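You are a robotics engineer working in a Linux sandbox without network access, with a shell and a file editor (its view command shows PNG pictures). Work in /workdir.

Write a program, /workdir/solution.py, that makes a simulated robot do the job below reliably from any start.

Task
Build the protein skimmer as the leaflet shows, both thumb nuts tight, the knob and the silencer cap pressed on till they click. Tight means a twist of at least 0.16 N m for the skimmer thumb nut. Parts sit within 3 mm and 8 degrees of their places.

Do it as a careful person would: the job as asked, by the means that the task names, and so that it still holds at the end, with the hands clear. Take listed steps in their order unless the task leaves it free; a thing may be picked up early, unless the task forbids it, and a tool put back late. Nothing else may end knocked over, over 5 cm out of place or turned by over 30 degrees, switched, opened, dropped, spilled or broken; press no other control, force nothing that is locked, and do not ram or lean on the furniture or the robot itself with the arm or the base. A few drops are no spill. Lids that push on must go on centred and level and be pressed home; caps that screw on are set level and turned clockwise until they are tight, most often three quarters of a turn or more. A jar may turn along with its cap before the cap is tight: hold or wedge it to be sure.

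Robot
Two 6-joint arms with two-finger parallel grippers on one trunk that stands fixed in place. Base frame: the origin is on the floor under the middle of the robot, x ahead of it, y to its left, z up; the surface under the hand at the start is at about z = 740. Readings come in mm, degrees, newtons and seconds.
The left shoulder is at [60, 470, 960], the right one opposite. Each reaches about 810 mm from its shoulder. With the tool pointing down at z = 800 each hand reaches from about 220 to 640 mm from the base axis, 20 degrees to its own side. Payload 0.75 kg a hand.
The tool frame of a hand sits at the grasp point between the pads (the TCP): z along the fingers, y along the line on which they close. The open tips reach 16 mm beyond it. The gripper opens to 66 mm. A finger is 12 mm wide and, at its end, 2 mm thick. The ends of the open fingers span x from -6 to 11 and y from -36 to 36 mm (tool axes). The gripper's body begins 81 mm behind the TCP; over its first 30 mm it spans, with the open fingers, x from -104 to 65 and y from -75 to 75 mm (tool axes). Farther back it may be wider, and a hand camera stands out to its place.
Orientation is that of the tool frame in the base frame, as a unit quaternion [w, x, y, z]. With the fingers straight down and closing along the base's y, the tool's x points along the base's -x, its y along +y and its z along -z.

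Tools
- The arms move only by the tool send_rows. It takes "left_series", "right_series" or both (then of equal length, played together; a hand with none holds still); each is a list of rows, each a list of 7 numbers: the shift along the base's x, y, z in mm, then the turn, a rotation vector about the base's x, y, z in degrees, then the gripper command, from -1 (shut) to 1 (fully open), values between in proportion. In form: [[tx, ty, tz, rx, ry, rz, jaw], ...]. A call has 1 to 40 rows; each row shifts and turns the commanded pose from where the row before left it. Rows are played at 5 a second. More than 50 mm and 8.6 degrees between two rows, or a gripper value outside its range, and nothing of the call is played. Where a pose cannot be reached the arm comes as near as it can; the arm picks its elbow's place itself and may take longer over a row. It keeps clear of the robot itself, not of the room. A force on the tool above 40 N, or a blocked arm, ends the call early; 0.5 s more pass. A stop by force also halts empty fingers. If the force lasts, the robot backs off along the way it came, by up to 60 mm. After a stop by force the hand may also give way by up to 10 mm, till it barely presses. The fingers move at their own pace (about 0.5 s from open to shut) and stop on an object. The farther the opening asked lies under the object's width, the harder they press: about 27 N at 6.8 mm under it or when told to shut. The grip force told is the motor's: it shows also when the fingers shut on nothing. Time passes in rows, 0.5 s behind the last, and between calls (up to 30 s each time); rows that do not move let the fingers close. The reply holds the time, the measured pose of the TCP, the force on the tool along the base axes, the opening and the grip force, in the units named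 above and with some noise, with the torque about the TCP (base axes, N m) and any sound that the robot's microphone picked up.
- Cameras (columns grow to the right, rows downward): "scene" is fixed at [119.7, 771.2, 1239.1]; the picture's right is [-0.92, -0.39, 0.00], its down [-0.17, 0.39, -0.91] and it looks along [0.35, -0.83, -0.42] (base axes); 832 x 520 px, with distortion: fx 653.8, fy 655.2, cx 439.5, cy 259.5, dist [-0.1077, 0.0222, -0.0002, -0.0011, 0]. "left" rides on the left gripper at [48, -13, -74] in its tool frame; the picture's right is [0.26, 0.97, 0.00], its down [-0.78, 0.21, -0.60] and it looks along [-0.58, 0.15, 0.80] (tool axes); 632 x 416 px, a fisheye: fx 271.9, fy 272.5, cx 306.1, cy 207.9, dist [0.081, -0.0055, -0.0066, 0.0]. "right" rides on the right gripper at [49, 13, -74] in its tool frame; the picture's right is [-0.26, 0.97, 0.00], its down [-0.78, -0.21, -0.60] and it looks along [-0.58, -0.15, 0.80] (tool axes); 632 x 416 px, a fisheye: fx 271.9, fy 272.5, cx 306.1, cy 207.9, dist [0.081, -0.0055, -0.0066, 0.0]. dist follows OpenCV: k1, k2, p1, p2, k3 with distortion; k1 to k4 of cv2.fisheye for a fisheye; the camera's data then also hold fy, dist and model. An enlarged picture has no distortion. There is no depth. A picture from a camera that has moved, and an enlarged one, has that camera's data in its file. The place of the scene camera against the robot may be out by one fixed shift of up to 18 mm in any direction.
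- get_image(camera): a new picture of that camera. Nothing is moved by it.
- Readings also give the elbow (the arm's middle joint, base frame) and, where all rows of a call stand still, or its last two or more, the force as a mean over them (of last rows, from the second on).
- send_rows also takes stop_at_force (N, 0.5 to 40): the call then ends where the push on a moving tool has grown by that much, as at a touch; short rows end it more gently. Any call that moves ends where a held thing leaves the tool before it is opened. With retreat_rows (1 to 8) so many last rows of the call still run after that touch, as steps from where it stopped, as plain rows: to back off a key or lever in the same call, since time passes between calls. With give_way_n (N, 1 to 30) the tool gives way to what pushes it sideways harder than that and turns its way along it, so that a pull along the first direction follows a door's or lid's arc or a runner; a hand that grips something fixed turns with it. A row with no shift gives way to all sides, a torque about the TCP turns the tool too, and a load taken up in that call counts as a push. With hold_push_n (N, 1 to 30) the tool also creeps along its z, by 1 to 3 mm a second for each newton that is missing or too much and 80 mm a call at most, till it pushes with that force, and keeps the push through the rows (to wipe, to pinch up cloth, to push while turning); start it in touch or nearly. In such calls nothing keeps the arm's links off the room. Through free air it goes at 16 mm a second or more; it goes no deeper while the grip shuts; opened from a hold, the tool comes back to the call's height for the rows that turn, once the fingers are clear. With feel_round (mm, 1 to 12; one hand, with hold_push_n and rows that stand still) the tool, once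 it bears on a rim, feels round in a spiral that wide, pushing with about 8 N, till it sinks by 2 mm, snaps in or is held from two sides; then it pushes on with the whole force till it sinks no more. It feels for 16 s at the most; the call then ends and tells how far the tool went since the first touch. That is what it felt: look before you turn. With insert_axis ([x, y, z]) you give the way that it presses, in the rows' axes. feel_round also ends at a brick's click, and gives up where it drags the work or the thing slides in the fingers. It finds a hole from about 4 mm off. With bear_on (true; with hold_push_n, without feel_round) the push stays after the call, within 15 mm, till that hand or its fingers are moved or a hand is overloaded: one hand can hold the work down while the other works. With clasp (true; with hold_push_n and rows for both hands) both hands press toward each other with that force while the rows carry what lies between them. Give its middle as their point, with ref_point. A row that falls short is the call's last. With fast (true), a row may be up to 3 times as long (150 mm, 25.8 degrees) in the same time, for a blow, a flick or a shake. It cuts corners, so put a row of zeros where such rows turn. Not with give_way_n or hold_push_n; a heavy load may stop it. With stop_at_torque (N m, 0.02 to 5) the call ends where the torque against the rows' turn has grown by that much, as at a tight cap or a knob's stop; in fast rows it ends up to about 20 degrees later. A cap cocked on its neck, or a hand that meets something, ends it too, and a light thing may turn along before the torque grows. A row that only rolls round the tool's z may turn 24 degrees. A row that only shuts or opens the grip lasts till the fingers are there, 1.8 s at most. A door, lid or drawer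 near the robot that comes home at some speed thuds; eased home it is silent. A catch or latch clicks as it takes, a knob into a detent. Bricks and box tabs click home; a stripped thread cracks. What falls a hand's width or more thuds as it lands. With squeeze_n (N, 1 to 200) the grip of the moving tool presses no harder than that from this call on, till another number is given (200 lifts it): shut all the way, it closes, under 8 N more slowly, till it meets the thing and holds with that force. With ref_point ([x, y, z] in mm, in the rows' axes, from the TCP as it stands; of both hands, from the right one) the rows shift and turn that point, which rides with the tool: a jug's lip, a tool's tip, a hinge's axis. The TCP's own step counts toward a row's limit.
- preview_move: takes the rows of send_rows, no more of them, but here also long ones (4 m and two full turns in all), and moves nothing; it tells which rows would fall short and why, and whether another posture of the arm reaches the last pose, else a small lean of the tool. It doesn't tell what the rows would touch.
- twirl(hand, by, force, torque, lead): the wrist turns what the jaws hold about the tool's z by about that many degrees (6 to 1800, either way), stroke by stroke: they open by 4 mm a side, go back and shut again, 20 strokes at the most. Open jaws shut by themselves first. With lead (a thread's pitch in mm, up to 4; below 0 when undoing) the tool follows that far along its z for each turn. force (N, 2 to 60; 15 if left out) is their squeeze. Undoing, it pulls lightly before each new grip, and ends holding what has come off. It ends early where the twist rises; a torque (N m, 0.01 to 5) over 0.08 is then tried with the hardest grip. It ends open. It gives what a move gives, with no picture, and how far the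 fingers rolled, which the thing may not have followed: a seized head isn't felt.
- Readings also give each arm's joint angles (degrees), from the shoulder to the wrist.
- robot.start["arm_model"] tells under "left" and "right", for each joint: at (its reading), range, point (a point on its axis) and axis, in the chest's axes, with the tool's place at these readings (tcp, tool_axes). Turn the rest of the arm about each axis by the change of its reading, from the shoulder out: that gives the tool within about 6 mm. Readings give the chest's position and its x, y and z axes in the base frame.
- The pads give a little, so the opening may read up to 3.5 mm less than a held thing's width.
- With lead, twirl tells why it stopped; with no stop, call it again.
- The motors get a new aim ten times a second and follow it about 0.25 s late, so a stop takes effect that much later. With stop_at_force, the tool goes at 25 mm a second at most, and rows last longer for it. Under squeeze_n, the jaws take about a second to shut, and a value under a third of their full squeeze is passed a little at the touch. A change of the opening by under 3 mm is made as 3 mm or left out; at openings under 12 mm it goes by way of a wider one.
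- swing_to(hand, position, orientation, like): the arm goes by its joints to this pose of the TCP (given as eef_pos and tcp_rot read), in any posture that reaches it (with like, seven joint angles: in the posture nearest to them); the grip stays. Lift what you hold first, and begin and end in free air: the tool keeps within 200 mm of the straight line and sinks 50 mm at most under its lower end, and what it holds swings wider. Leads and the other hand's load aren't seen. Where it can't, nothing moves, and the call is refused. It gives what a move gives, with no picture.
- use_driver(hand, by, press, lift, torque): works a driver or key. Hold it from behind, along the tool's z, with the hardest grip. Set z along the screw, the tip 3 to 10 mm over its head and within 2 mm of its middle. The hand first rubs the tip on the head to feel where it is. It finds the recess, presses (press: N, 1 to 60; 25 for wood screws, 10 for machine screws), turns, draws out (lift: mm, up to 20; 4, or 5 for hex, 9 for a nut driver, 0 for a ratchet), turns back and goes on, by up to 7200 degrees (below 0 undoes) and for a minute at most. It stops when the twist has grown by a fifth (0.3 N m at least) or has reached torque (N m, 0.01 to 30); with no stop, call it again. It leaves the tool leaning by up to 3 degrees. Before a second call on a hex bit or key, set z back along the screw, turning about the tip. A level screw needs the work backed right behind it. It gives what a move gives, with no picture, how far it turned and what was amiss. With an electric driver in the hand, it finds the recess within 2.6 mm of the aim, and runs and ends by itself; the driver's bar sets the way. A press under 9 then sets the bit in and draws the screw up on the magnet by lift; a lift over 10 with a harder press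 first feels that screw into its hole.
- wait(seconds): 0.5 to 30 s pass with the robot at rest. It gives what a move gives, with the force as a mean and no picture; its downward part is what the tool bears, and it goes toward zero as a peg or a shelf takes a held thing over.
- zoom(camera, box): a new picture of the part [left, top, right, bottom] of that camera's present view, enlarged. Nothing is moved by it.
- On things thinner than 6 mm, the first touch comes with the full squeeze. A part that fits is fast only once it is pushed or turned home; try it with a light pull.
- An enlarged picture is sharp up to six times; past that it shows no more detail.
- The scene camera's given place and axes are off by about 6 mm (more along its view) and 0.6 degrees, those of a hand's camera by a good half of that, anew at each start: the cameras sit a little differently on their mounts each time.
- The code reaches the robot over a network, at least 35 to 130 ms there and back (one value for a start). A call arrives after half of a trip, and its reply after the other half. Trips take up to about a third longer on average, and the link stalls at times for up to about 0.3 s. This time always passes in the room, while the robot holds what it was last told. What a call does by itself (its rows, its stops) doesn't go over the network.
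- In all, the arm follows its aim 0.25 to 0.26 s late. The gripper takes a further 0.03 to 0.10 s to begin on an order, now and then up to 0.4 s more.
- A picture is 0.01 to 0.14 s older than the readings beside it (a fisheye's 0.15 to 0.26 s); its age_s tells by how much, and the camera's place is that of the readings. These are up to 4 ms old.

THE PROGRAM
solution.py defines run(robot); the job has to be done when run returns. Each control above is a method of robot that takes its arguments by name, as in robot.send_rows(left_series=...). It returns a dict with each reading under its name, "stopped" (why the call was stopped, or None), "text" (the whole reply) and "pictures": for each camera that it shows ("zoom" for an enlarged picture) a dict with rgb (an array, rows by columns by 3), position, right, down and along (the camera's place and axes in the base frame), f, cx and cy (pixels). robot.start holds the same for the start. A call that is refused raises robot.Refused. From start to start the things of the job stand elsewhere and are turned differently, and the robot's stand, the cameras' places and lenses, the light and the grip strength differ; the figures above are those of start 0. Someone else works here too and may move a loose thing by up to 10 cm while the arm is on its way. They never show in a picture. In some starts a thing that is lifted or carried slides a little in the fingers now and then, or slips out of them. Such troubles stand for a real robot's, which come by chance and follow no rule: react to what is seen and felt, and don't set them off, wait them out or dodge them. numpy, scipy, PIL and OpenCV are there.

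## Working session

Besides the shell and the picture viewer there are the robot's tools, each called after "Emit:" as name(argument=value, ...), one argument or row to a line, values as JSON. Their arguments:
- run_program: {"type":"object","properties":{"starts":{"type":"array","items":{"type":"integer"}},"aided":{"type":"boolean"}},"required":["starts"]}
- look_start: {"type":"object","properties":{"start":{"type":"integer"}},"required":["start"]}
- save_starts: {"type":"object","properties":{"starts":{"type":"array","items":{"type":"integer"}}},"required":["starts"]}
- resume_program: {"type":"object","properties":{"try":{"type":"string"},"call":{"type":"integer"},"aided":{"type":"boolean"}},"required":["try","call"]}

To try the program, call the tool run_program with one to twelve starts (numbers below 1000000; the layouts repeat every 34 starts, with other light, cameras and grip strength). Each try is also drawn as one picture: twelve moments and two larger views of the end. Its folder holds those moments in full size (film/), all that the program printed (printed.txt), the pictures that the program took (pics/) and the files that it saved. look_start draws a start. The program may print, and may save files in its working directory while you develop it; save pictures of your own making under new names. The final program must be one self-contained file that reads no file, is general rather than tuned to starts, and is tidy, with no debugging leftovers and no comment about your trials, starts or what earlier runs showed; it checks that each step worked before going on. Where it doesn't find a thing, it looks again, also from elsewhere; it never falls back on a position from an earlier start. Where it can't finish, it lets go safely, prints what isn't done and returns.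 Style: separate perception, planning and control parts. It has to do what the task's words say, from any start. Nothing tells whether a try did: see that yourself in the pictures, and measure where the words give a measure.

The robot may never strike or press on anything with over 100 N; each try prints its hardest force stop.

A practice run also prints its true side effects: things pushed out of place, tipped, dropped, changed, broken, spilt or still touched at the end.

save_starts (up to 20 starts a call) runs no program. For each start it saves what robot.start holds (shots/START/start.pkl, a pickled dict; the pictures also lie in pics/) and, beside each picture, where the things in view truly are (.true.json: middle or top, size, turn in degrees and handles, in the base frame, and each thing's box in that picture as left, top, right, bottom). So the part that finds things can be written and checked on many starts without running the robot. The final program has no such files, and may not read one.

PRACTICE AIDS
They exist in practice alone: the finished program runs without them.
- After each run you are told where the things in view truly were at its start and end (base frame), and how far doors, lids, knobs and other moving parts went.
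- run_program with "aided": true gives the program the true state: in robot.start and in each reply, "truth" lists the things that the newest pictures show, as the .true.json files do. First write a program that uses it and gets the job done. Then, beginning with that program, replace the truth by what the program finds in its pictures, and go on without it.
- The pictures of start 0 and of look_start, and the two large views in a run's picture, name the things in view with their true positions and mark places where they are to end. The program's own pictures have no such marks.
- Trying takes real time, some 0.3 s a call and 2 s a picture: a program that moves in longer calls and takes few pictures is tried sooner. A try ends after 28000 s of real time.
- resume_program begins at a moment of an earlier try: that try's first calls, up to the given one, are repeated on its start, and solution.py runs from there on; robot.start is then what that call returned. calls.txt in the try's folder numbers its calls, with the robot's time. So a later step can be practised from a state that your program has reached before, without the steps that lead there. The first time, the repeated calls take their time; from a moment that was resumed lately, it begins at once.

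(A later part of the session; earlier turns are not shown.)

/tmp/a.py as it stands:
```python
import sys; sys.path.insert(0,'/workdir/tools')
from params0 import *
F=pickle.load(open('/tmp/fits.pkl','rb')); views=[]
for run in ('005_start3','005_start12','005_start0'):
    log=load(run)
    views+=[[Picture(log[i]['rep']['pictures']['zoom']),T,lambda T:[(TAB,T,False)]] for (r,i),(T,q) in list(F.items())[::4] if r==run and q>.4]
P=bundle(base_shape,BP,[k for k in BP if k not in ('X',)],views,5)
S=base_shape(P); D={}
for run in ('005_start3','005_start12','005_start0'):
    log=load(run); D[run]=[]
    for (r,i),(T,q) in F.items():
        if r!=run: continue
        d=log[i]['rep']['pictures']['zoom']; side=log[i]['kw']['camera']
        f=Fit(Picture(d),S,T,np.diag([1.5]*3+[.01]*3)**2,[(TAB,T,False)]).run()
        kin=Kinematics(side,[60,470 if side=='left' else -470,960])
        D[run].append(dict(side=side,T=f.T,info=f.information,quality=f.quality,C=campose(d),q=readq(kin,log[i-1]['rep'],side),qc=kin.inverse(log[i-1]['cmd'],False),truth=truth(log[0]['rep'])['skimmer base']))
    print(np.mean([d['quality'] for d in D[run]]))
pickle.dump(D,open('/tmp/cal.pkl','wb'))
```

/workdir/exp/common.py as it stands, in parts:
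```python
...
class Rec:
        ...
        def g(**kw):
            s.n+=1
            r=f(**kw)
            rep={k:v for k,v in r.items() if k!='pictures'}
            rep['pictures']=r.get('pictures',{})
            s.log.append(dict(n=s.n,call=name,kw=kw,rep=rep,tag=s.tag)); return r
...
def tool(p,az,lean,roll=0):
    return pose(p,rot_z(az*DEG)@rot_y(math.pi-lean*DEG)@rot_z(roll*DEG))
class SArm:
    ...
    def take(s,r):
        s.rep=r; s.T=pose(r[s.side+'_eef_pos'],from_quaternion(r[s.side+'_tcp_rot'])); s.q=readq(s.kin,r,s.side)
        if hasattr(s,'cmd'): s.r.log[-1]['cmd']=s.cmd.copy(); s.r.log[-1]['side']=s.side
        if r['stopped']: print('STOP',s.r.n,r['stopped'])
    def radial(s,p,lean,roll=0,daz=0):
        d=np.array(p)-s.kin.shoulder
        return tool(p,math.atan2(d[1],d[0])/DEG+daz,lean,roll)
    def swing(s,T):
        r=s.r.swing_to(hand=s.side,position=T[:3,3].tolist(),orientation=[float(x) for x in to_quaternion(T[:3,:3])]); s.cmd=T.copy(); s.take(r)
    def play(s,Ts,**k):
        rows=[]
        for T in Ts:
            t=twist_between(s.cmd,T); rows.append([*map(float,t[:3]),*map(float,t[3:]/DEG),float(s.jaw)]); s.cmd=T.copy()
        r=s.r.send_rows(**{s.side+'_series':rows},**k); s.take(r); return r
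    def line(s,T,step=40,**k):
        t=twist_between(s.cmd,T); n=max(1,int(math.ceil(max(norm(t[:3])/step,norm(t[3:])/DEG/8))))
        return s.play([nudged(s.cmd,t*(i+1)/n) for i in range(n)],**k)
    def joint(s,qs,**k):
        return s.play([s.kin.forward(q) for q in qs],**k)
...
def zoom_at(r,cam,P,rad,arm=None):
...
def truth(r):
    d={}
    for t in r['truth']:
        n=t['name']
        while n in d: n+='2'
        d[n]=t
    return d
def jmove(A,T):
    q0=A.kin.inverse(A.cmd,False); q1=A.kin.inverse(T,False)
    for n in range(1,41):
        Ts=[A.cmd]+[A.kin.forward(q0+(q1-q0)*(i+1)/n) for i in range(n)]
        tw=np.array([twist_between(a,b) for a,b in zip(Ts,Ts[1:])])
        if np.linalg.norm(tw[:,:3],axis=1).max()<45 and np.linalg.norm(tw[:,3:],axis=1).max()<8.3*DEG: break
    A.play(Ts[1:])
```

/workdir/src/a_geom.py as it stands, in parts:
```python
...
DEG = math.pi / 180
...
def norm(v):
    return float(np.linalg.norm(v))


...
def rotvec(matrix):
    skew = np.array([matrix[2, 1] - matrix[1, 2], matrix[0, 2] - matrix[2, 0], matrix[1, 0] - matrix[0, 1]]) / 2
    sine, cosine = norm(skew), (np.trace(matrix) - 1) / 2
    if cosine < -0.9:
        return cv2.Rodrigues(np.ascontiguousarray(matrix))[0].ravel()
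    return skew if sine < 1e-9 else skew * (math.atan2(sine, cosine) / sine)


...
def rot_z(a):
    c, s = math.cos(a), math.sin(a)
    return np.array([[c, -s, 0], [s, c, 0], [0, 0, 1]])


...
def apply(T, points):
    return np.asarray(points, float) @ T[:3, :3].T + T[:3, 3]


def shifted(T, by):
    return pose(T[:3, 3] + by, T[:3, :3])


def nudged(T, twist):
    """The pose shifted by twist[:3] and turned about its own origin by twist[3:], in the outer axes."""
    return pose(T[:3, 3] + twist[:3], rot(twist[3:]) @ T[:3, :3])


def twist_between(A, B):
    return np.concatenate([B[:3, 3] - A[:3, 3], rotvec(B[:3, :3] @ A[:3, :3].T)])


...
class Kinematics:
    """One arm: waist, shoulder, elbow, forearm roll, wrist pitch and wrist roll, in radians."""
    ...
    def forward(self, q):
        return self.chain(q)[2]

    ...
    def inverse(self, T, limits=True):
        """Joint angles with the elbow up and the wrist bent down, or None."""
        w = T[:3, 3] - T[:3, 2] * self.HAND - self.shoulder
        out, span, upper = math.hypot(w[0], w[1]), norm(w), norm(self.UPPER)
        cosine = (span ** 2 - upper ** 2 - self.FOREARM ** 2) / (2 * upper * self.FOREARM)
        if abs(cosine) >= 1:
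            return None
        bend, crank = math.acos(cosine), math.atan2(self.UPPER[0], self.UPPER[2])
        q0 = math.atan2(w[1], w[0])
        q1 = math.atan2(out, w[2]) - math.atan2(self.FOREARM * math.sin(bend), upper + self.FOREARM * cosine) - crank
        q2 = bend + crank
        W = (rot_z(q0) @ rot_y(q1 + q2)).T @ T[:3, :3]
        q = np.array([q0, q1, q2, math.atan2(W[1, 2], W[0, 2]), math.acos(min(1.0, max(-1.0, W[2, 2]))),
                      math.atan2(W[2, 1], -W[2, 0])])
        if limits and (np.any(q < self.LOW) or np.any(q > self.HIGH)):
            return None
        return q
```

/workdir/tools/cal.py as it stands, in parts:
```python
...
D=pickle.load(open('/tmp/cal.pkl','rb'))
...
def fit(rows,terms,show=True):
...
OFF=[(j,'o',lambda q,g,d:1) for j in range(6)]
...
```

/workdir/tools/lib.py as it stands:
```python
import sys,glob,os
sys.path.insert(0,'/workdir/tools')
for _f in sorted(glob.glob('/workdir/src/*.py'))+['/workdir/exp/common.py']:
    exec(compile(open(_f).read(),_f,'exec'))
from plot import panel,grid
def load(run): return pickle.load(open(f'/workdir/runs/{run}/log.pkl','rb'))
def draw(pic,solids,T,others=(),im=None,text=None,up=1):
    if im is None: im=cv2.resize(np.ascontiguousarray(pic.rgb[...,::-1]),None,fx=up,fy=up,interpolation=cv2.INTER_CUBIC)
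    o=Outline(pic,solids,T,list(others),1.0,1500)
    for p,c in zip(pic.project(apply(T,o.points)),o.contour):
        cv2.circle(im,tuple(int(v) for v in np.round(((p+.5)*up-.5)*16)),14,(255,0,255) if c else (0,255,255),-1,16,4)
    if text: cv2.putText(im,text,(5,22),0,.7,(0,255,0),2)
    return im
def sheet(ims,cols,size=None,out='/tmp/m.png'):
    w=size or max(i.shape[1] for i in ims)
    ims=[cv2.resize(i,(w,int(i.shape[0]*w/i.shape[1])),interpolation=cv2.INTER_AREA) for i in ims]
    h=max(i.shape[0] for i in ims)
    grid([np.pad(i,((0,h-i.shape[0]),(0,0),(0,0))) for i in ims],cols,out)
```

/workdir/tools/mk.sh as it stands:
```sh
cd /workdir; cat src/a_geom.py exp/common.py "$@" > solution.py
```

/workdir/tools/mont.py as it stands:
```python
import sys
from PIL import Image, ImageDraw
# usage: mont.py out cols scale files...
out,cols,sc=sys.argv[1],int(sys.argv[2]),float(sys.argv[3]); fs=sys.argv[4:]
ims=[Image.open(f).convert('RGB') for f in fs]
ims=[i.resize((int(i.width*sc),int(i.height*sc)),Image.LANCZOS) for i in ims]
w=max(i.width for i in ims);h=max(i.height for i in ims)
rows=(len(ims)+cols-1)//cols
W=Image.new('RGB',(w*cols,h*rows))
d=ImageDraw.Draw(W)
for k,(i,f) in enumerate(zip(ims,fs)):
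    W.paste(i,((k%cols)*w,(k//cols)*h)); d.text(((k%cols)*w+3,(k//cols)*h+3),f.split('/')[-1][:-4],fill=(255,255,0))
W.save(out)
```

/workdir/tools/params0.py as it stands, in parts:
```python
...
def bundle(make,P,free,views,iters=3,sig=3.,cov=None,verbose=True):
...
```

View /tmp/p.png

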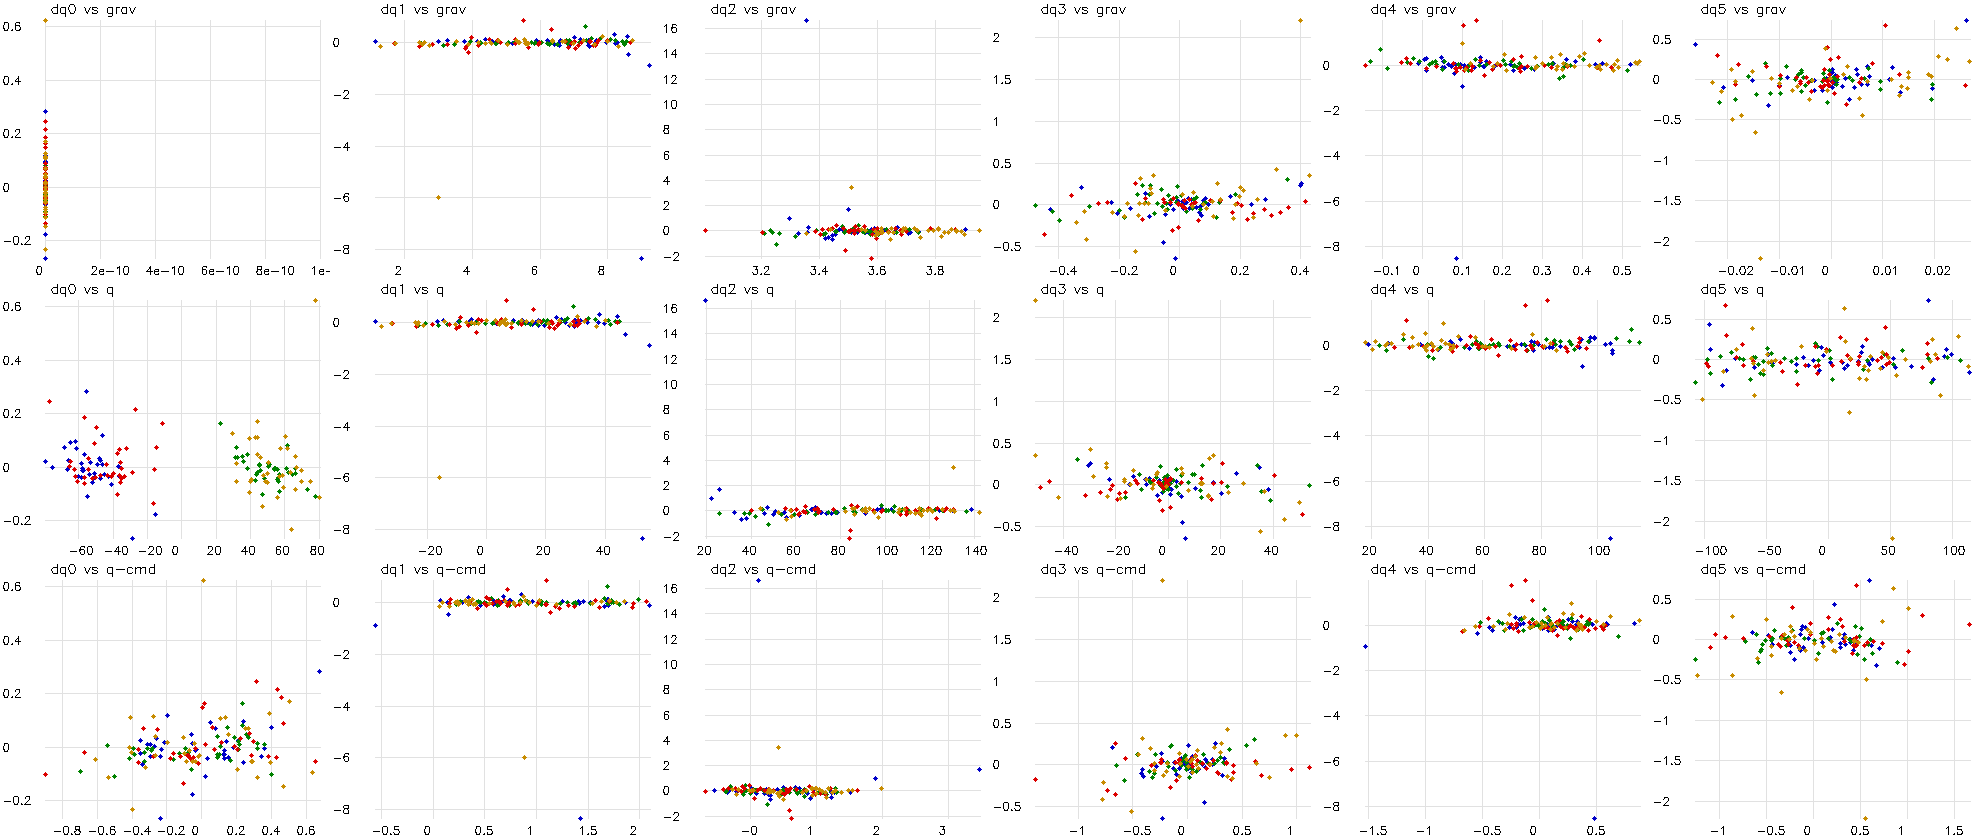

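```bash
cd /workdir
sed -i 's/^BP=.*/BP=dict(X=90,Y=60,H=10,px=66,py=-10,pr=6,ph=126,sr=3,sh=144,cy=-10,co=25,ci=21,ch=20,bx=-46,by=36,bo=10,bi=5.5,bh=25,rx=46,ry=36,ro=13,ri=8.5,rh=25,bc=3,rc=3,e=1.2,cc=.8)/' tools/params0.py
sed -i 's/^P=bundle(base_shape,BP,.*/P=bundle(base_shape,BP,[k for k in BP if k not in ("X","px")],views,3,cov=np.diag([1.5]*3+[.01]*3)**2)/' /tmp/a.py; python3 /tmp/a.py
cat > /tmp/b.py <<'E'
import sys; sys.path.insert(0,'/workdir/tools')
from cal import *
GR=[(j,'g',(lambda j:lambda q,g,d:g[j])(j)) for j in (1,3,4)]
BL=[(j,'b',(lambda j:lambda q,g,d:np.clip(d[j]-[0,.9,.5,0,.1,0][j],-.6,.6))(j)) for j in range(6)]
for run in D:
    for side in ('left','right'):
        rows=[r for r in D[run] if r['side']==side and r['quality']>.33]
        dq,G,M0,e=fit(rows,OFF,False)
        bad=np.linalg.norm(e[:,:3],axis=1)>2.2
        for r,x in zip(np.array(rows)[bad],e[bad]): print('   out',x,r['quality'].round(2),(r['q']-r['qc'])/DEG)
        rows=list(np.array(rows)[~bad])
        print(fit(rows,OFF,False)[3].std(0),fit(rows,OFF+GR,False)[3].std(0)); fit(rows,OFF+GR+BL)
        if run=='005_start0': print(M0.round(5).tolist(), rotvec(M0[:3,:3])/DEG)
E
python3 /tmp/b.py
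```

```text
q 0.60 47 Y=59.88 H=11.40 py=-10.04 pr=5.99 ph=126.98 sr=2.93 sh=144.06 cy=-10.00 co=25.12 ci=20.73 ch=20.80 bx=-46.09 by=36.16 bo=10.27 bi=5.45 bh=25.39 rx=46.14 ry=36.15 ro=13.25 ri=8.59 rh=25.38 bc=2.85 rc=2.79 e=1.59 cc=0.05 last 0.34
0.631004476878116
0.5594381845330891
0.5559584358198824
   out [-4.31  3.89 -2.22 -0.19 -0.05  0.24] 0.69 [-0.29  1.42  0.12  0.17  0.48 -0.27]
   out [-0.46  0.04 -2.22 -0.01 -0.12  0.06] 0.67 [ 0.18  1.69  0.01 -0.69  0.13  0.67]
[0.43 0.46 0.42 0.08 0.1  0.08] [0.45 0.49 0.43 0.06 0.08 0.09]
left raw [6.82 1.64 2.07 3.06 1.12 2.61] rms [0.45 0.49 0.42 0.07 0.08 0.08] 
   mount [-1.34  3.25 -0.11  0.12  0.22 -0.06] o0=0.24 o1=0.43 o2=-0.05 o3=2.16 o4=2.55 o5=-3.38 g1=-0.02 g3=0.20 g4=0.23 b0=-0.19 b1=-0.26 b2=0.90 b3=-1.37 b4=-1.02 b5=0.74
   out [-0.46  2.68  0.04 -0.36 -0.02 -0.01] 0.39 [ 0.23  1.69  0.26  0.03  0.05 -0.41]
[0.41 0.34 0.44 0.09 0.09 0.07] [0.43 0.38 0.43 0.08 0.08 0.07]
right raw [6.14 3.51 2.36 2.47 0.55 2.37] rms [0.43 0.37 0.42 0.08 0.08 0.07] 
   mount [ 0.08 -2.05  1.44  0.1   0.22  0.02] o0=-0.16 o1=-0.03 o2=-0.21 o3=-1.51 o4=1.14 o5=-1.68 g1=-0.01 g3=0.24 g4=0.02 b0=2.08 b1=0.02 b2=-0.91 b3=0.58 b4=-2.76 b5=-0.41
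   out [ 3.06 -1.74  7.31  0.52  0.8  -0.14] 0.42 [ 0.45  1.09  0.62 -0.15 -0.13  0.16]
   out [ 0.9   2.16  4.39  0.05  0.46 -0.4 ] 0.41 [ 0.    0.72  0.59 -0.1  -0.24  0.29]
   out [ 0.24  0.    3.79  0.23  0.36 -0.09] 0.53 [ 0.47  1.36  0.05 -0.73 -0.07  1.16]
[0.42 0.37 0.5  0.06 0.07 0.07] [0.42 0.36 0.5  0.05 0.07 0.07]
left raw [2.39 4.91 2.27 1.34 1.3  1.01] rms [0.39 0.34 0.47 0.06 0.07 0.07] 
   mount [ 0.6   0.17 -2.15  0.2  -0.23  0.01] o0=0.94 o1=0.05 o2=-1.12 o3=-2.09 o4=0.48 o5=1.89 g1=-0.00 g3=-0.15 g4=-0.22 b0=2.84 b1=-0.03 b2=-2.33 b3=-0.19 b4=0.49 b5=-1.16
   out [-6.6  -9.92  5.2   0.6   0.12  0.16] 0.4 [0.2  0.22 1.14 0.25 0.1  0.03]
   out [ -9.73 -22.65   9.14   0.91   0.52   0.57] 0.33 [ 0.01  0.88  0.43 -0.23  0.28  0.55]
[0.5  0.41 0.61 0.07 0.07 0.08] [0.53 0.42 0.61 0.06 0.06 0.08]
right raw [6.09 3.61 2.83 1.65 1.3  3.85] rms [0.53 0.42 0.6  0.06 0.06 0.08] 
   mount [-5.5   0.99 -0.29 -0.46 -0.11 -0.06] o0=-0.36 o1=0.03 o2=0.08 o3=0.48 o4=0.92 o5=-4.48 g1=-0.01 g3=0.16 g4=-0.06 b0=0.73 b1=-0.02 b2=0.48 b3=1.53 b4=0.24 b5=2.27
   out [-1.11  1.    2.4   0.15  0.14 -0.12] 0.37 [ 0.14  0.95 -0.06 -0.38  0.76 -0.23]
[0.45 0.37 0.37 0.07 0.09 0.08] [0.45 0.37 0.37 0.06 0.07 0.08]
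left raw [3.01 4.9  1.39 2.04 0.47 1.27] rms [0.45 0.37 0.37 0.06 0.07 0.08] 
   mount [ 3.38  0.23 -1.15  0.09  0.2  -0.01] o0=0.15 o1=-0.07 o2=-0.28 o3=0.91 o4=1.39 o5=0.70 g1=0.01 g3=0.25 g4=0.20 b0=0.77 b1=0.04 b2=-0.51 b3=0.03 b4=-3.39 b5=-1.57
[[0.25701, -0.77464, -0.57782, 48.98754], [0.96641, 0.20705, 0.15227, -13.33428], [0.00168, -0.59754, 0.80184, -74.08909], [0.0, 0.0, 0.0, 1.0]] [-31.15 -24.08  72.34]
   out [-2.69  3.66 10.84 -0.99  0.8  -0.64] 0.35 [-0.37  1.17  0.23  0.47 -0.2  -0.39]
   out [ 1.08 -3.07  0.4  -0.46  0.11  0.05] 0.46 [-0.57  1.12  0.12  0.25 -0.13  0.13]
   out [ 0.08  1.01  3.43  0.03 -0.13 -0.14] 0.56 [ 0.08  0.59  0.71 -0.44 -0.16  0.31]
   out [ 0.66 -0.83  1.93 -0.01  0.07  0.24] 0.52 [-0.22  0.8  -0.1  -0.46  0.12 -0.27]
[0.39 0.46 0.69 0.08 0.08 0.08] [0.39 0.46 0.67 0.07 0.08 0.08]
right raw [3.1  3.16 1.75 2.57 1.54 1.21] rms [0.39 0.45 0.67 0.07 0.07 0.08] 
   mount [ 2.18  0.1  -4.   -0.07 -0.04  0.01] o0=1.15 o1=0.45 o2=-1.11 o3=-3.10 o4=0.32 o5=0.21 g1=-0.00 g3=-0.34 g4=-0.03 b0=-0.22 b1=-0.27 b2=-1.31 b3=-2.32 b4=-1.97 b5=-0.43
[[-0.25635, -0.77619, -0.57603, 47.90898], [0.96658, -0.205, -0.15393, 13.16495], [0.0014, -0.59624, 0.8028, -74.42215], [0.0, 0.0, 0.0, 1.0]] [-25.58 -33.4  100.8 ]
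```

```bash
cd /workdir; cat > exp/e3.py <<'E'
def main(r):
    tr=truth(r.start); t=tr['skimmer base']; B=pose([*t['centre'][:2],740],rot_z(t['yaw']*DEG))
    L,R=SArm(r,'left'),SArm(r,'right'); off=np.radians([0.21,0.51,-0.49,2.16,2.60,-3.34])
    R.swing(R.radial([300,-400,1050],0))
    def true(T,n=2,line=False,**k):
        q=L.kin.inverse(T,False)-off; qc=q-np.radians([0,.9,.5,0,.1,0])
        (L.line(L.kin.forward(qc),**k) if line else jmove(L,L.kin.forward(qc)))
        for i in range(n): qc=qc+(q-L.q); L.joint([qc])
    L.swing(L.radial([400,300,1000],0))
    r.tag='grip'
    for az,jaw in ((-65,1),(-65,-1),(-20,1),(25,1),(115,1),(-155,1)):
        L.jaw=jaw; true(tool([400,260,860],az,0)); zoom_at(r,'scene',[400,260,950],150); zoom_at(r,'scene',[400,260,890],65)
    L.jaw=1; true(L.radial([350,250,1000],30),0)
    r.tag='view'
    for n,t in tr.items():
        if t['centre'][1]>50:
            p=np.array(t['centre']); p[2]=t['foot_top_z'][1]+45
            true(L.radial([p[0],p[1],960],35),0); 
            if n not in('skimmer thumb nut',): true(L.radial(p,35),0,True)
            L.take(r.wait(seconds=.5)); zoom_at(r,'left',t['centre'],max(t['size'])*.6+5,L); true(L.radial([p[0],p[1],960],35),0,True)
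    for box in ([250,-60,350,40],[250,0,350,20]):
        try: z=r.zoom(camera='left',box=box); print({k:v for k,v in z['pictures']['zoom'].items() if k in('f','cx','cy')},[t['name'] for t in z['truth']][-3:])
        except r.Refused as e: print('refused',e)
    r.tag='pull'
    p=apply(B,[66,-10,100]); T=L.radial(p,50)
    true(shifted(T,[0,0,110]),0); true(T,2,True); L.jaw=-1; L.play([L.cmd]*3); print(L.rep['left_grip_width'],L.rep['left_gripper_force'])
    for i in range(4):
        L.line(shifted(L.cmd,[-8,0,0]),step=4,stop_at_force=25); print(L.T[:3,3],L.rep['left_force'],L.rep['left_grip_width'],truth(r.get_image(camera='scene'))['skimmer base'])
        if L.rep['stopped']: print(L.rep['text']); break
    else:
        L.line(shifted(L.cmd,[-35,0,0]),step=4,stop_at_force=25)
    L.jaw=1; L.play([L.cmd]*3); L.line(shifted(L.cmd,[0,0,110]))
E
sh tools/mk.sh exp/e3.py
```

```text
(no output)
```

Emit:
run_program(
  starts=[3],
  aided=true,
)

```text
start 3: the program crashed; ended at 69 s after 67 calls; force stops 0; side effects: none; picture: runs/006_start3/film.png
truly, at the start (base frame, mm): skimmer base middle [405.0, 3.0, 812.0], turned -170.0 degrees; large seal middle [278.0, 281.0, 759.0], turned -80.0 degrees; skimmer pump middle [330.0, -129.0, 768.0], turned -18.0 degrees; bubble plate middle [416.0, 174.0, 746.0], turned 84.0 degrees; body tube middle [558.0, 72.0, 795.0], turned 22.0 degrees; cone plate middle [585.0, 306.0, 765.0], turned 169.0 degrees; outlet pipe middle [556.0, -178.0, 823.0], turned -96.0 degrees; air pipe middle [550.0, -228.0, 820.0], turned -96.0 degrees; air silencer middle [461.0, -208.0, 758.0], turned 146.0 degrees; silencer foam middle [487.0, -105.0, 756.0], turned 20.0 degrees; neck tube middle [632.0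, -297.0, 772.0], turned -82.0 degrees; small seal middle [292.0, 203.0, 759.0], turned -80.0 degrees; collection cup middle [392.0, -288.0, 770.0], turned -70.0 degrees; cup lid middle [301.0, -297.0, 753.0], turned -97.0 degrees; skimmer thumb nut middle [474.0, 114.0, 748.0], turned 1.0 degrees; skimmer thumb nut middle [408.0, -137.0, 748.0], turned -145.0 degrees
truly, at the end (base frame, mm): skimmer base middle [405.0, 3.0, 812.0], turned -170.0 degrees; large seal middle [278.0, 281.0, 759.0], turned -80.0 degrees; skimmer pump middle [330.0, -129.0, 768.0], turned -18.0 degrees; bubble plate middle [416.0, 174.0, 746.0], turned 84.0 degrees; body tube middle [558.0, 72.0, 795.0], turned 22.0 degrees; cone plate middle [585.0, 306.0, 765.0], turned 169.0 degrees; outlet pipe middle [556.0, -178.0, 823.0], turned -96.0 degrees; air pipe middle [550.0, -228.0, 820.0], turned -96.0 degrees; air silencer middle [461.0, -208.0, 758.0], turned 146.0 degrees; silencer foam middle [487.0, -105.0, 756.0], turned 20.0 degrees; neck tube middle [632.0, -297.0, 772.0], turned -82.0 degrees; small seal middle [292.0, 203.0, 759.0], turned -80.0 degrees; collection cup middle [392.0, -288.0, 770.0], turned -70.0 degrees; cup lid middle [301.0, -297.0, 753.0], turned -97.0 degrees; skimmer thumb nut middle [474.0, 114.0, 748.0], turned 1.0 degrees; skimmer thumb nut middle [408.0, -137.0, 748.0], turned -145.0 degrees
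refused [np.float64(341.4917877021579), 0, np.float64(382.8596568052186), np.float64(-40.84369171364885)] -40 is not a number from 0 to 416
refused -60 is not a number from 0 to 416
{'f': 1440.5, 'cx': 355.1, 'cy': 1539.9} ['cup lid', 'skimmer thumb nut', 'skimmer thumb nut']
Traceback (most recent call last):
  File "solution.py", line 209, in run
    try: main(rec)
         ~~~~^^^^^
  File "solution.py", line 267, in main
    true(shifted(T,[0,0,110]),0); true(T,2,True); L.jaw=-1; L.play([L.cmd]*3); print(L.rep['left_grip_width'],L.rep['left_gripper_force'])
                                  ~~~~^^^^^^^^^^
  File "solution.py", line 249, in true
    for i in range(n): qc=qc+(q-L.q); L.joint([qc])
                                      ~~~~~~~^^^^^^
  File "solution.py", line 206, in joint
    return s.play([s.kin.forward(q) for q in qs],**k)
           ~~~~~~^^^^^^^^^^^^^^^^^^^^^^^^^^^^^^^^^^^^
  File "solution.py", line 201, in play
    r=s.r.send_rows(**{s.side+'_series':rows},**k); s.take(r); return r
  File "solution.py", line 169, in g
    r=f(**kw)
Refused: row 1 steps farther than a row can; nothing moved
```

```bash
cd /workdir; cat > /tmp/a.py <<'E'
import sys; sys.path.insert(0,'/workdir/tools')
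from params0 import *
log=load('006_start3'); kin=Kinematics('left',[60,470,960])
for e in log:
    if 'cmd' in e and e['n']>36 and e['call']!='wait': print(e['n'],e['cmd'][:3,3],e['rep']['left_eef_pos'],e['rep']['left_joint angles'],kin.inverse(e['cmd'],False)/DEG, [k for k in e['rep'] if not k.startswith(('left_','right_','chest')) and k not in ('stopped','text','time','truth','pictures') and 'joints allow' not in k])
E
python3 /tmp/a.py;  F=($(ls runs/006_start3/pics/*zoom.png)); python3 tools/mont.py /tmp/m.png 3 0.75 ${F[0]} ${F[4]} ${F[6]} ${F[1]} ${F[3]} ${F[7]}
```

```text
38 [280.62 272.7  972.99] [277.2, 275.0, 960.8] [41.1, -30.3, 0.0, 145.8, 2.5, 27.2, -3.7] [-41.13 -31.39 144.8   -2.16  27.47   3.34] []
39 [418.43 165.41 977.28] [411.9, 170.3, 967.1] [39.9, 2.2, 0.0, 114.0, 3.0, 26.2, -4.7] [-39.95   2.32 112.33  -2.16  26.23   3.34] []
40 [411.85 174.9  803.09] [410.1, 175.7, 800.7] [39.9, 23.3, 0.0, 121.0, 7.8, 2.7, -9.0] [-39.95  23.15 121.02  -2.16   2.12   3.34] []
43 [418.43 165.41 977.28] [412.6, 170.4, 960.3] [39.9, 3.1, 0.0, 113.8, 2.5, 26.4, -3.5] [-39.95   2.32 112.33  -2.16  26.23   3.34] []
44 [558.93  61.52 981.62] [552.0, 62.3, 968.1] [39.1, 35.1, 0.0, 63.6, 2.6, 44.0, -3.9] [-38.84  34.99  61.74  -2.16  44.15   3.34] []
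45 [560.83  61.3  916.62] [556.4, 61.1, 909.2] [39.1, 38.6, 0.0, 69.0, 2.3, 34.2, -3.6] [-38.84  38.43  68.33  -2.16  34.12   3.34] []
48 [558.93  61.52 981.62] [554.0, 62.5, 951.1] [39.1, 36.8, 0.0, 63.2, 2.1, 43.9, -3.2] [-38.84  34.99  61.74  -2.16  44.15   3.34] []
49 [590.17 298.   979.44] [588.9, 296.6, 958.8] [17.8, 19.3, 0.0, 91.2, 2.1, 32.6, -3.4] [-17.56  17.38  90.91  -2.16  32.59   3.34] []
50 [593.83 299.31 854.42] [588.6, 297.2, 848.8] [17.8, 29.2, 0.0, 99.4, 3.9, 13.2, -5.2] [-17.56  29.01  98.86  -2.16  13.02   3.34] []
53 [590.17 298.   979.44] [583.3, 299.1, 954.5] [17.7, 18.7, 0.0, 92.8, 2.0, 32.1, -3.0] [-17.56  17.38  90.91  -2.16  32.59   3.34] []
54 [293.52 194.52 974.59] [294.5, 197.0, 968.1] [48.9, -16.6, 0.0, 134.1, 2.1, 24.7, -3.1] [-49.22 -17.43 134.08  -2.16  24.23   3.34] []
55 [289.19 205.84 810.38] [288.0, 206.8, 811.6] [49.5, 8.9, 0.0, 144.8, 5.0, -7.0, -5.9] [ -49.22    9.37  144.68  177.84    7.78 -176.66] []
58 [293.52 194.52 974.59] [289.3, 197.9, 961.3] [49.4, -16.5, 0.0, 135.3, 1.9, 24.0, -3.4] [-49.22 -17.43 134.08  -2.16  24.23   3.34] []
59 [475.62 104.64 979.34] [467.3, 108.6, 968.0] [41.1, 16.3, 0.0, 94.3, 2.6, 31.8, -3.9] [-40.9   16.67  92.01  -2.16  32.2    3.34] []
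62 [475.62 104.64 979.34] [468.4, 107.8, 967.8] [41.1, 16.5, 0.0, 94.0, 2.6, 31.8, -3.9] [-40.9   16.67  92.01  -2.16  32.2    3.34] []
65 [338.82  -5.05 970.99] [337.5, -0.5, 954.8] [59.4, 14.7, 0.0, 106.7, 1.5, 7.0, -2.7] [-59.51  13.68 106.18  -2.16   6.02   3.34] []
66 [335.64   3.56 846.28] [331.7, 7.5, 842.9] [59.7, 26.9, 0.0, 111.5, 1.5, -6.3, -2.6] [ -59.51   27.11  110.57  177.84    6.4  -176.66] []
```

View /tmp/m.png

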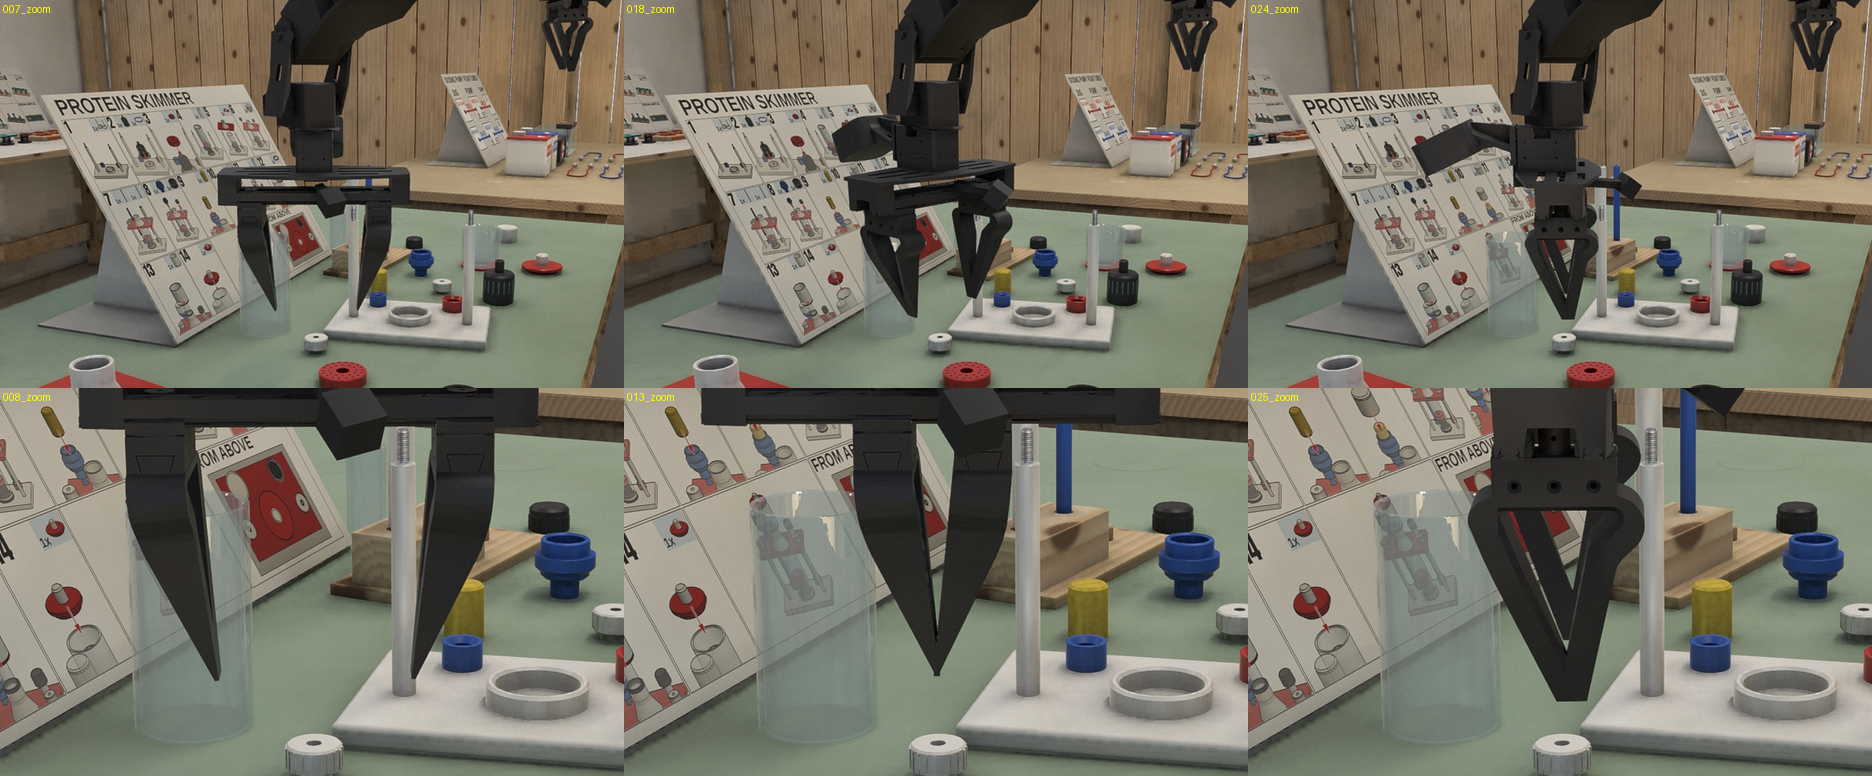

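```bash
cd /workdir; python3 - <<'E'
s=open('src/a_geom.py').read()
old=s[s.index("        q = np.array([q0, q1, q2, math.atan2(W[1, 2]"):s.index("        if limits and")]
new='''        side = 1.0 if W[0, 2] >= 0 else -1.0
        q = np.array([q0, q1, q2, math.atan2(side * W[1, 2], side * W[0, 2]),
                      side * math.acos(min(1.0, max(-1.0, W[2, 2]))), math.atan2(side * W[2, 1], -side * W[2, 0])])
'''
s=s.replace(old,new).replace("with the elbow up and the wrist bent down","with the elbow up and the forearm rolled least")
open('src/a_geom.py','w').write(s)
E
cat > exp/e4.py <<'E'
def main(r):
    tr=truth(r.start); t=tr['skimmer base']; B=pose([*t['centre'][:2],740],rot_z(t['yaw']*DEG))
    L,R=SArm(r,'left'),SArm(r,'right'); off=np.radians([0.21,0.51,-0.49,2.16,2.60,-3.34])
    R.swing(R.radial([300,-400,1050],0))
    def true(T,n=2,line=False,**k):
        q=L.kin.inverse(T,False)-off; qc=q-np.radians([0,.9,.5,0,.1,0])
        (L.line(L.kin.forward(qc),**k) if line else jmove(L,L.kin.forward(qc)))
        for i in range(n): L.play([nudged(L.cmd,twist_between(L.T,L.kin.forward(q)))])
        print('err',twist_between(L.T,L.kin.forward(q))[:3])
    L.swing(L.radial([400,200,1000],30))
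    r.tag='pull'
    p=apply(B,[66,-10,100]); T=L.radial(p,60)@pose([0,0,-10])
    true(shifted(T,[0,0,110]),0); true(T,3,True); L.jaw=-1; L.play([L.cmd]*3); print(L.rep['left_grip_width'],L.rep['left_gripper_force'])
    zoom_at(r,'scene',p,50)
    for i in range(4):
        L.line(shifted(L.cmd,[-8,0,0]),step=4,stop_at_force=25); print(L.T[:3,3],L.rep['left_force'],L.rep['left_grip_width'],truth(r.get_image(camera='scene'))['skimmer base'])
        if L.rep['stopped']: print(L.rep['text']); break
    else:
        L.line(shifted(L.cmd,[-35,0,0]),step=4,stop_at_force=25)
    L.jaw=1; L.play([L.cmd]*3); L.line(shifted(L.cmd,[0,0,110]))
E
sh tools/mk.sh exp/e4.py
```

```text
(no output)
```

Emit:
run_program(
  starts=[3],
  aided=true,
)

```text
start 3: the program ran to its end; ended at 20 s after 20 calls; force stops 0; side effects: none; picture: runs/007_start3/film.png
truly, at the start (base frame, mm): skimmer base middle [405.0, 3.0, 812.0], turned -170.0 degrees; large seal middle [278.0, 281.0, 759.0], turned -80.0 degrees; skimmer pump middle [330.0, -129.0, 768.0], turned -18.0 degrees; bubble plate middle [416.0, 174.0, 746.0], turned 84.0 degrees; body tube middle [558.0, 72.0, 795.0], turned 22.0 degrees; cone plate middle [585.0, 306.0, 765.0], turned 169.0 degrees; outlet pipe middle [556.0, -178.0, 823.0], turned -96.0 degrees; air pipe middle [550.0, -228.0, 820.0], turned -96.0 degrees; air silencer middle [461.0, -208.0, 758.0], turned 146.0 degrees; silencer foam middle [487.0, -105.0, 756.0], turned 20.0 degrees; neck tube middle [632.0, -297.0, 772.0], turned -82.0 degrees; small seal middle [292.0, 203.0, 759.0], turned -80.0 degrees; collection cup middle [392.0, -288.0, 770.0], turned -70.0 degrees; cup lid middle [301.0, -297.0, 753.0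], turned -97.0 degrees; skimmer thumb nut middle [474.0, 114.0, 748.0], turned 1.0 degrees; skimmer thumb nut middle [408.0, -137.0, 748.0], turned -145.0 degrees
truly, at the end (base frame, mm): skimmer base middle [351.0, 12.0, 812.0], turned -166.0 degrees; large seal middle [278.0, 281.0, 759.0], turned -80.0 degrees; skimmer pump middle [330.0, -129.0, 768.0], turned -18.0 degrees; bubble plate middle [416.0, 174.0, 746.0], turned 84.0 degrees; body tube middle [558.0, 72.0, 795.0], turned 22.0 degrees; cone plate middle [585.0, 306.0, 765.0], turned 169.0 degrees; outlet pipe middle [556.0, -178.0, 823.0], turned -96.0 degrees; air pipe middle [550.0, -228.0, 820.0], turned -96.0 degrees; air silencer middle [461.0, -208.0, 758.0], turned 146.0 degrees; silencer foam middle [487.0, -105.0, 756.0], turned 20.0 degrees; neck tube middle [632.0, -297.0, 772.0], turned -82.0 degrees; small seal middle [292.0, 203.0, 759.0], turned -80.0 degrees; collection cup middle [392.0, -288.0, 770.0], turned -70.0 degrees; cup lid middle [301.0, -297.0, 753.0], turned -97.0 degrees; skimmer thumb nut middle [474.0, 114.0, 748.0], turned 1.0 degrees; skimmer thumb nut middle [408.0, -137.0, 748.0], turned -145.0 degrees
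err [-1.69  0.54 -7.41]
err [-1.24 -1.93  3.77]
11.2 23.9
[335.9  10.4 850.4] [5.6, -6.6, -0.2] 11.2 {'name': 'skimmer base', 'centre': [405.0, 5.0, 812.0], 'size': [180.0, 120.0, 144.0], 'yaw': -169.0, 'tilt': 0, 'foot_top_z': [740.0, 884.0]}
[332.7  13.1 850.2] [8.4, -5.4, 0.4] 11.4 {'name': 'skimmer base', 'centre': [401.0, 8.0, 812.0], 'size': [180.0, 120.0, 144.0], 'yaw': -169.0, 'tilt': 0, 'foot_top_z': [740.0, 884.0]}
[327.5  14.3 850. ] [7.8, -6.1, -0.3] 11.4 {'name': 'skimmer base', 'centre': [395.0, 10.0, 812.0], 'size': [180.0, 120.0, 144.0], 'yaw': -169.0, 'tilt': 0, 'foot_top_z': [740.0, 884.0]}
[320.2  15.3 850.1] [7.8, -5.7, 0.4] 11.4 {'name': 'skimmer base', 'centre': [388.0, 11.0, 812.0], 'size': [180.0, 120.0, 144.0], 'yaw': -168.0, 'tilt': 0, 'foot_top_z': [740.0, 884.0]}
```

```bash
cd /workdir
cat > exp/e5.py <<'E'
def main(r):
    L,R=SArm(r,'left'),SArm(r,'right')
    R.swing(R.radial([300,-400,1050],0))
    P=L.radial([480,470,1000],20); L.swing(P); q=L.kin.inverse(P); sg=np.array([1,1,-1,1,1,1])*DEG
    for tag,n,st in (('a',1,.3),('b',1,.05),('c',4,-.3)):
        r.tag='pre'; q=q+sg*2*np.sign(st); L.joint([q]); r.tag=tag
        for i in range(40): q=q+sg*st; L.joint([q]*n)
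    r.tag='wait'
    for i in range(6): L.take(r.wait(seconds=.5))
    r.tag='zero'
    for i in range(10): L.joint([q])
    L.jaw=-1; r.tag='go'
    jmove(L,L.radial([560,520,850],25)); L.line(L.radial([560,520,775],25),step=15); r.tag='press'
    for i in range(22): L.line(shifted(L.cmd,[0,0,-3]))
    for d in ([0,4,0],[0,-4,0],[0,-4,0],[0,4,0],[3,0,0],[-3,0,0],[-3,0,0],[3,0,0]):
        for i in range(5): L.line(shifted(L.cmd,d))
    for i in range(11): L.line(shifted(L.cmd,[0,0,6]))
    r.tag='push'
    for f in (5,20):
        x=L.play([L.cmd]*15,hold_push_n=f); print(x['text'].split('chest axes')[1],L.T[:3,3],L.cmd[:3,3],x['left_force']); L.play([L.cmd]*2); print(L.T[:3,3],L.rep['left_force'])
    L.line(shifted(L.cmd,[0,0,60])); print(L.T[:3,3],L.cmd[:3,3])
E
sh tools/mk.sh exp/e5.py
```

```text
(no output)
```

Emit:
run_program(
  starts=[3],
  aided=true,
)

```text
start 3: the program ran to its end; ended at 210 s after 221 calls; force stops 3, the hardest at 44 N; side effects: none; picture: runs/008_start3/film.png
truly, at the start (base frame, mm): skimmer base middle [405.0, 3.0, 812.0], turned -170.0 degrees; large seal middle [278.0, 281.0, 759.0], turned -80.0 degrees; skimmer pump middle [330.0, -129.0, 768.0], turned -18.0 degrees; bubble plate middle [416.0, 174.0, 746.0], turned 84.0 degrees; body tube middle [558.0, 72.0, 795.0], turned 22.0 degrees; cone plate middle [585.0, 306.0, 765.0], turned 169.0 degrees; outlet pipe middle [556.0, -178.0, 823.0], turned -96.0 degrees; air pipe middle [550.0, -228.0, 820.0], turned -96.0 degrees; air silencer middle [461.0, -208.0, 758.0], turned 146.0 degrees; silencer foam middle [487.0, -105.0, 756.0], turned 20.0 degrees; neck tube middle [632.0, -297.0, 772.0], turned -82.0 degrees; small seal middle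 [292.0, 203.0, 759.0], turned -80.0 degrees; collection cup middle [392.0, -288.0, 770.0], turned -70.0 degrees; cup lid middle [301.0, -297.0, 753.0], turned -97.0 degrees; skimmer thumb nut middle [474.0, 114.0, 748.0], turned 1.0 degrees; skimmer thumb nut middle [408.0, -137.0, 748.0], turned -145.0 degrees
truly, at the end (base frame, mm): skimmer base middle [405.0, 3.0, 812.0], turned -170.0 degrees; large seal middle [278.0, 281.0, 759.0], turned -80.0 degrees; skimmer pump middle [330.0, -129.0, 768.0], turned -18.0 degrees; bubble plate middle [416.0, 174.0, 746.0], turned 84.0 degrees; body tube middle [558.0, 72.0, 795.0], turned 22.0 degrees; cone plate middle [585.0, 306.0, 765.0], turned 169.0 degrees; outlet pipe middle [556.0, -178.0, 823.0], turned -96.0 degrees; air pipe middle [550.0, -228.0, 820.0], turned -96.0 degrees; air silencer middle [461.0, -208.0, 758.0], turned 146.0 degrees; silencer foam middle [487.0, -105.0, 756.0], turned 20.0 degrees; neck tube middle [632.0, -297.0, 772.0], turned -82.0 degrees; small seal middle [292.0, 203.0, 759.0], turned -80.0 degrees; collection cup middle [392.0, -288.0, 770.0], turned -70.0 degrees; cup lid middle [301.0, -297.0, 753.0], turned -97.0 degrees; skimmer thumb nut middle [474.0, 114.0, 748.0], turned 1.0 degrees; skimmer thumb nut middle [408.0, -137.0, 748.0], turned -145.0 degrees
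STOP 152 stopped in row 1 (left hand): the force on the tool passed its limit at 44 N (the readings are from after the stop); the commanded pose is now the measured one
STOP 159 stopped in row 1 (left hand): the force on the tool passed its limit at 42 N (the readings are from after the stop); the commanded pose is now the measured one
STOP 167 stopped in row 1 (left hand): the force on the tool passed its limit at 40 N (the readings are from after the stop); the commanded pose is now the measured one
: [[1.0, 0.0, 0.0], [0.0, 1.0, 0.0], [0.0, 0.0, 1.0]]
stops so far: 3, the hardest at 44 N [575.4 512.1 800.1] [560. 520. 775.] [-7.9, -0.5, 3.6]
[575.9 512.1 800.3] [-5.9, -1.1, 2.4]
: [[1.0, 0.0, 0.0006], [0.0, 1.0, 0.0003], [-0.0006, -0.0003, 1.0]]
stops so far: 3, the hardest at 44 N [598.4 513.3 761.5] [560. 520. 775.] [-18.9, -1.9, 17.0]
[598.5 513.3 761.5] [-17.5, -0.7, 17.8]
[595.7 513.2 799.6] [560. 520. 835.]
```

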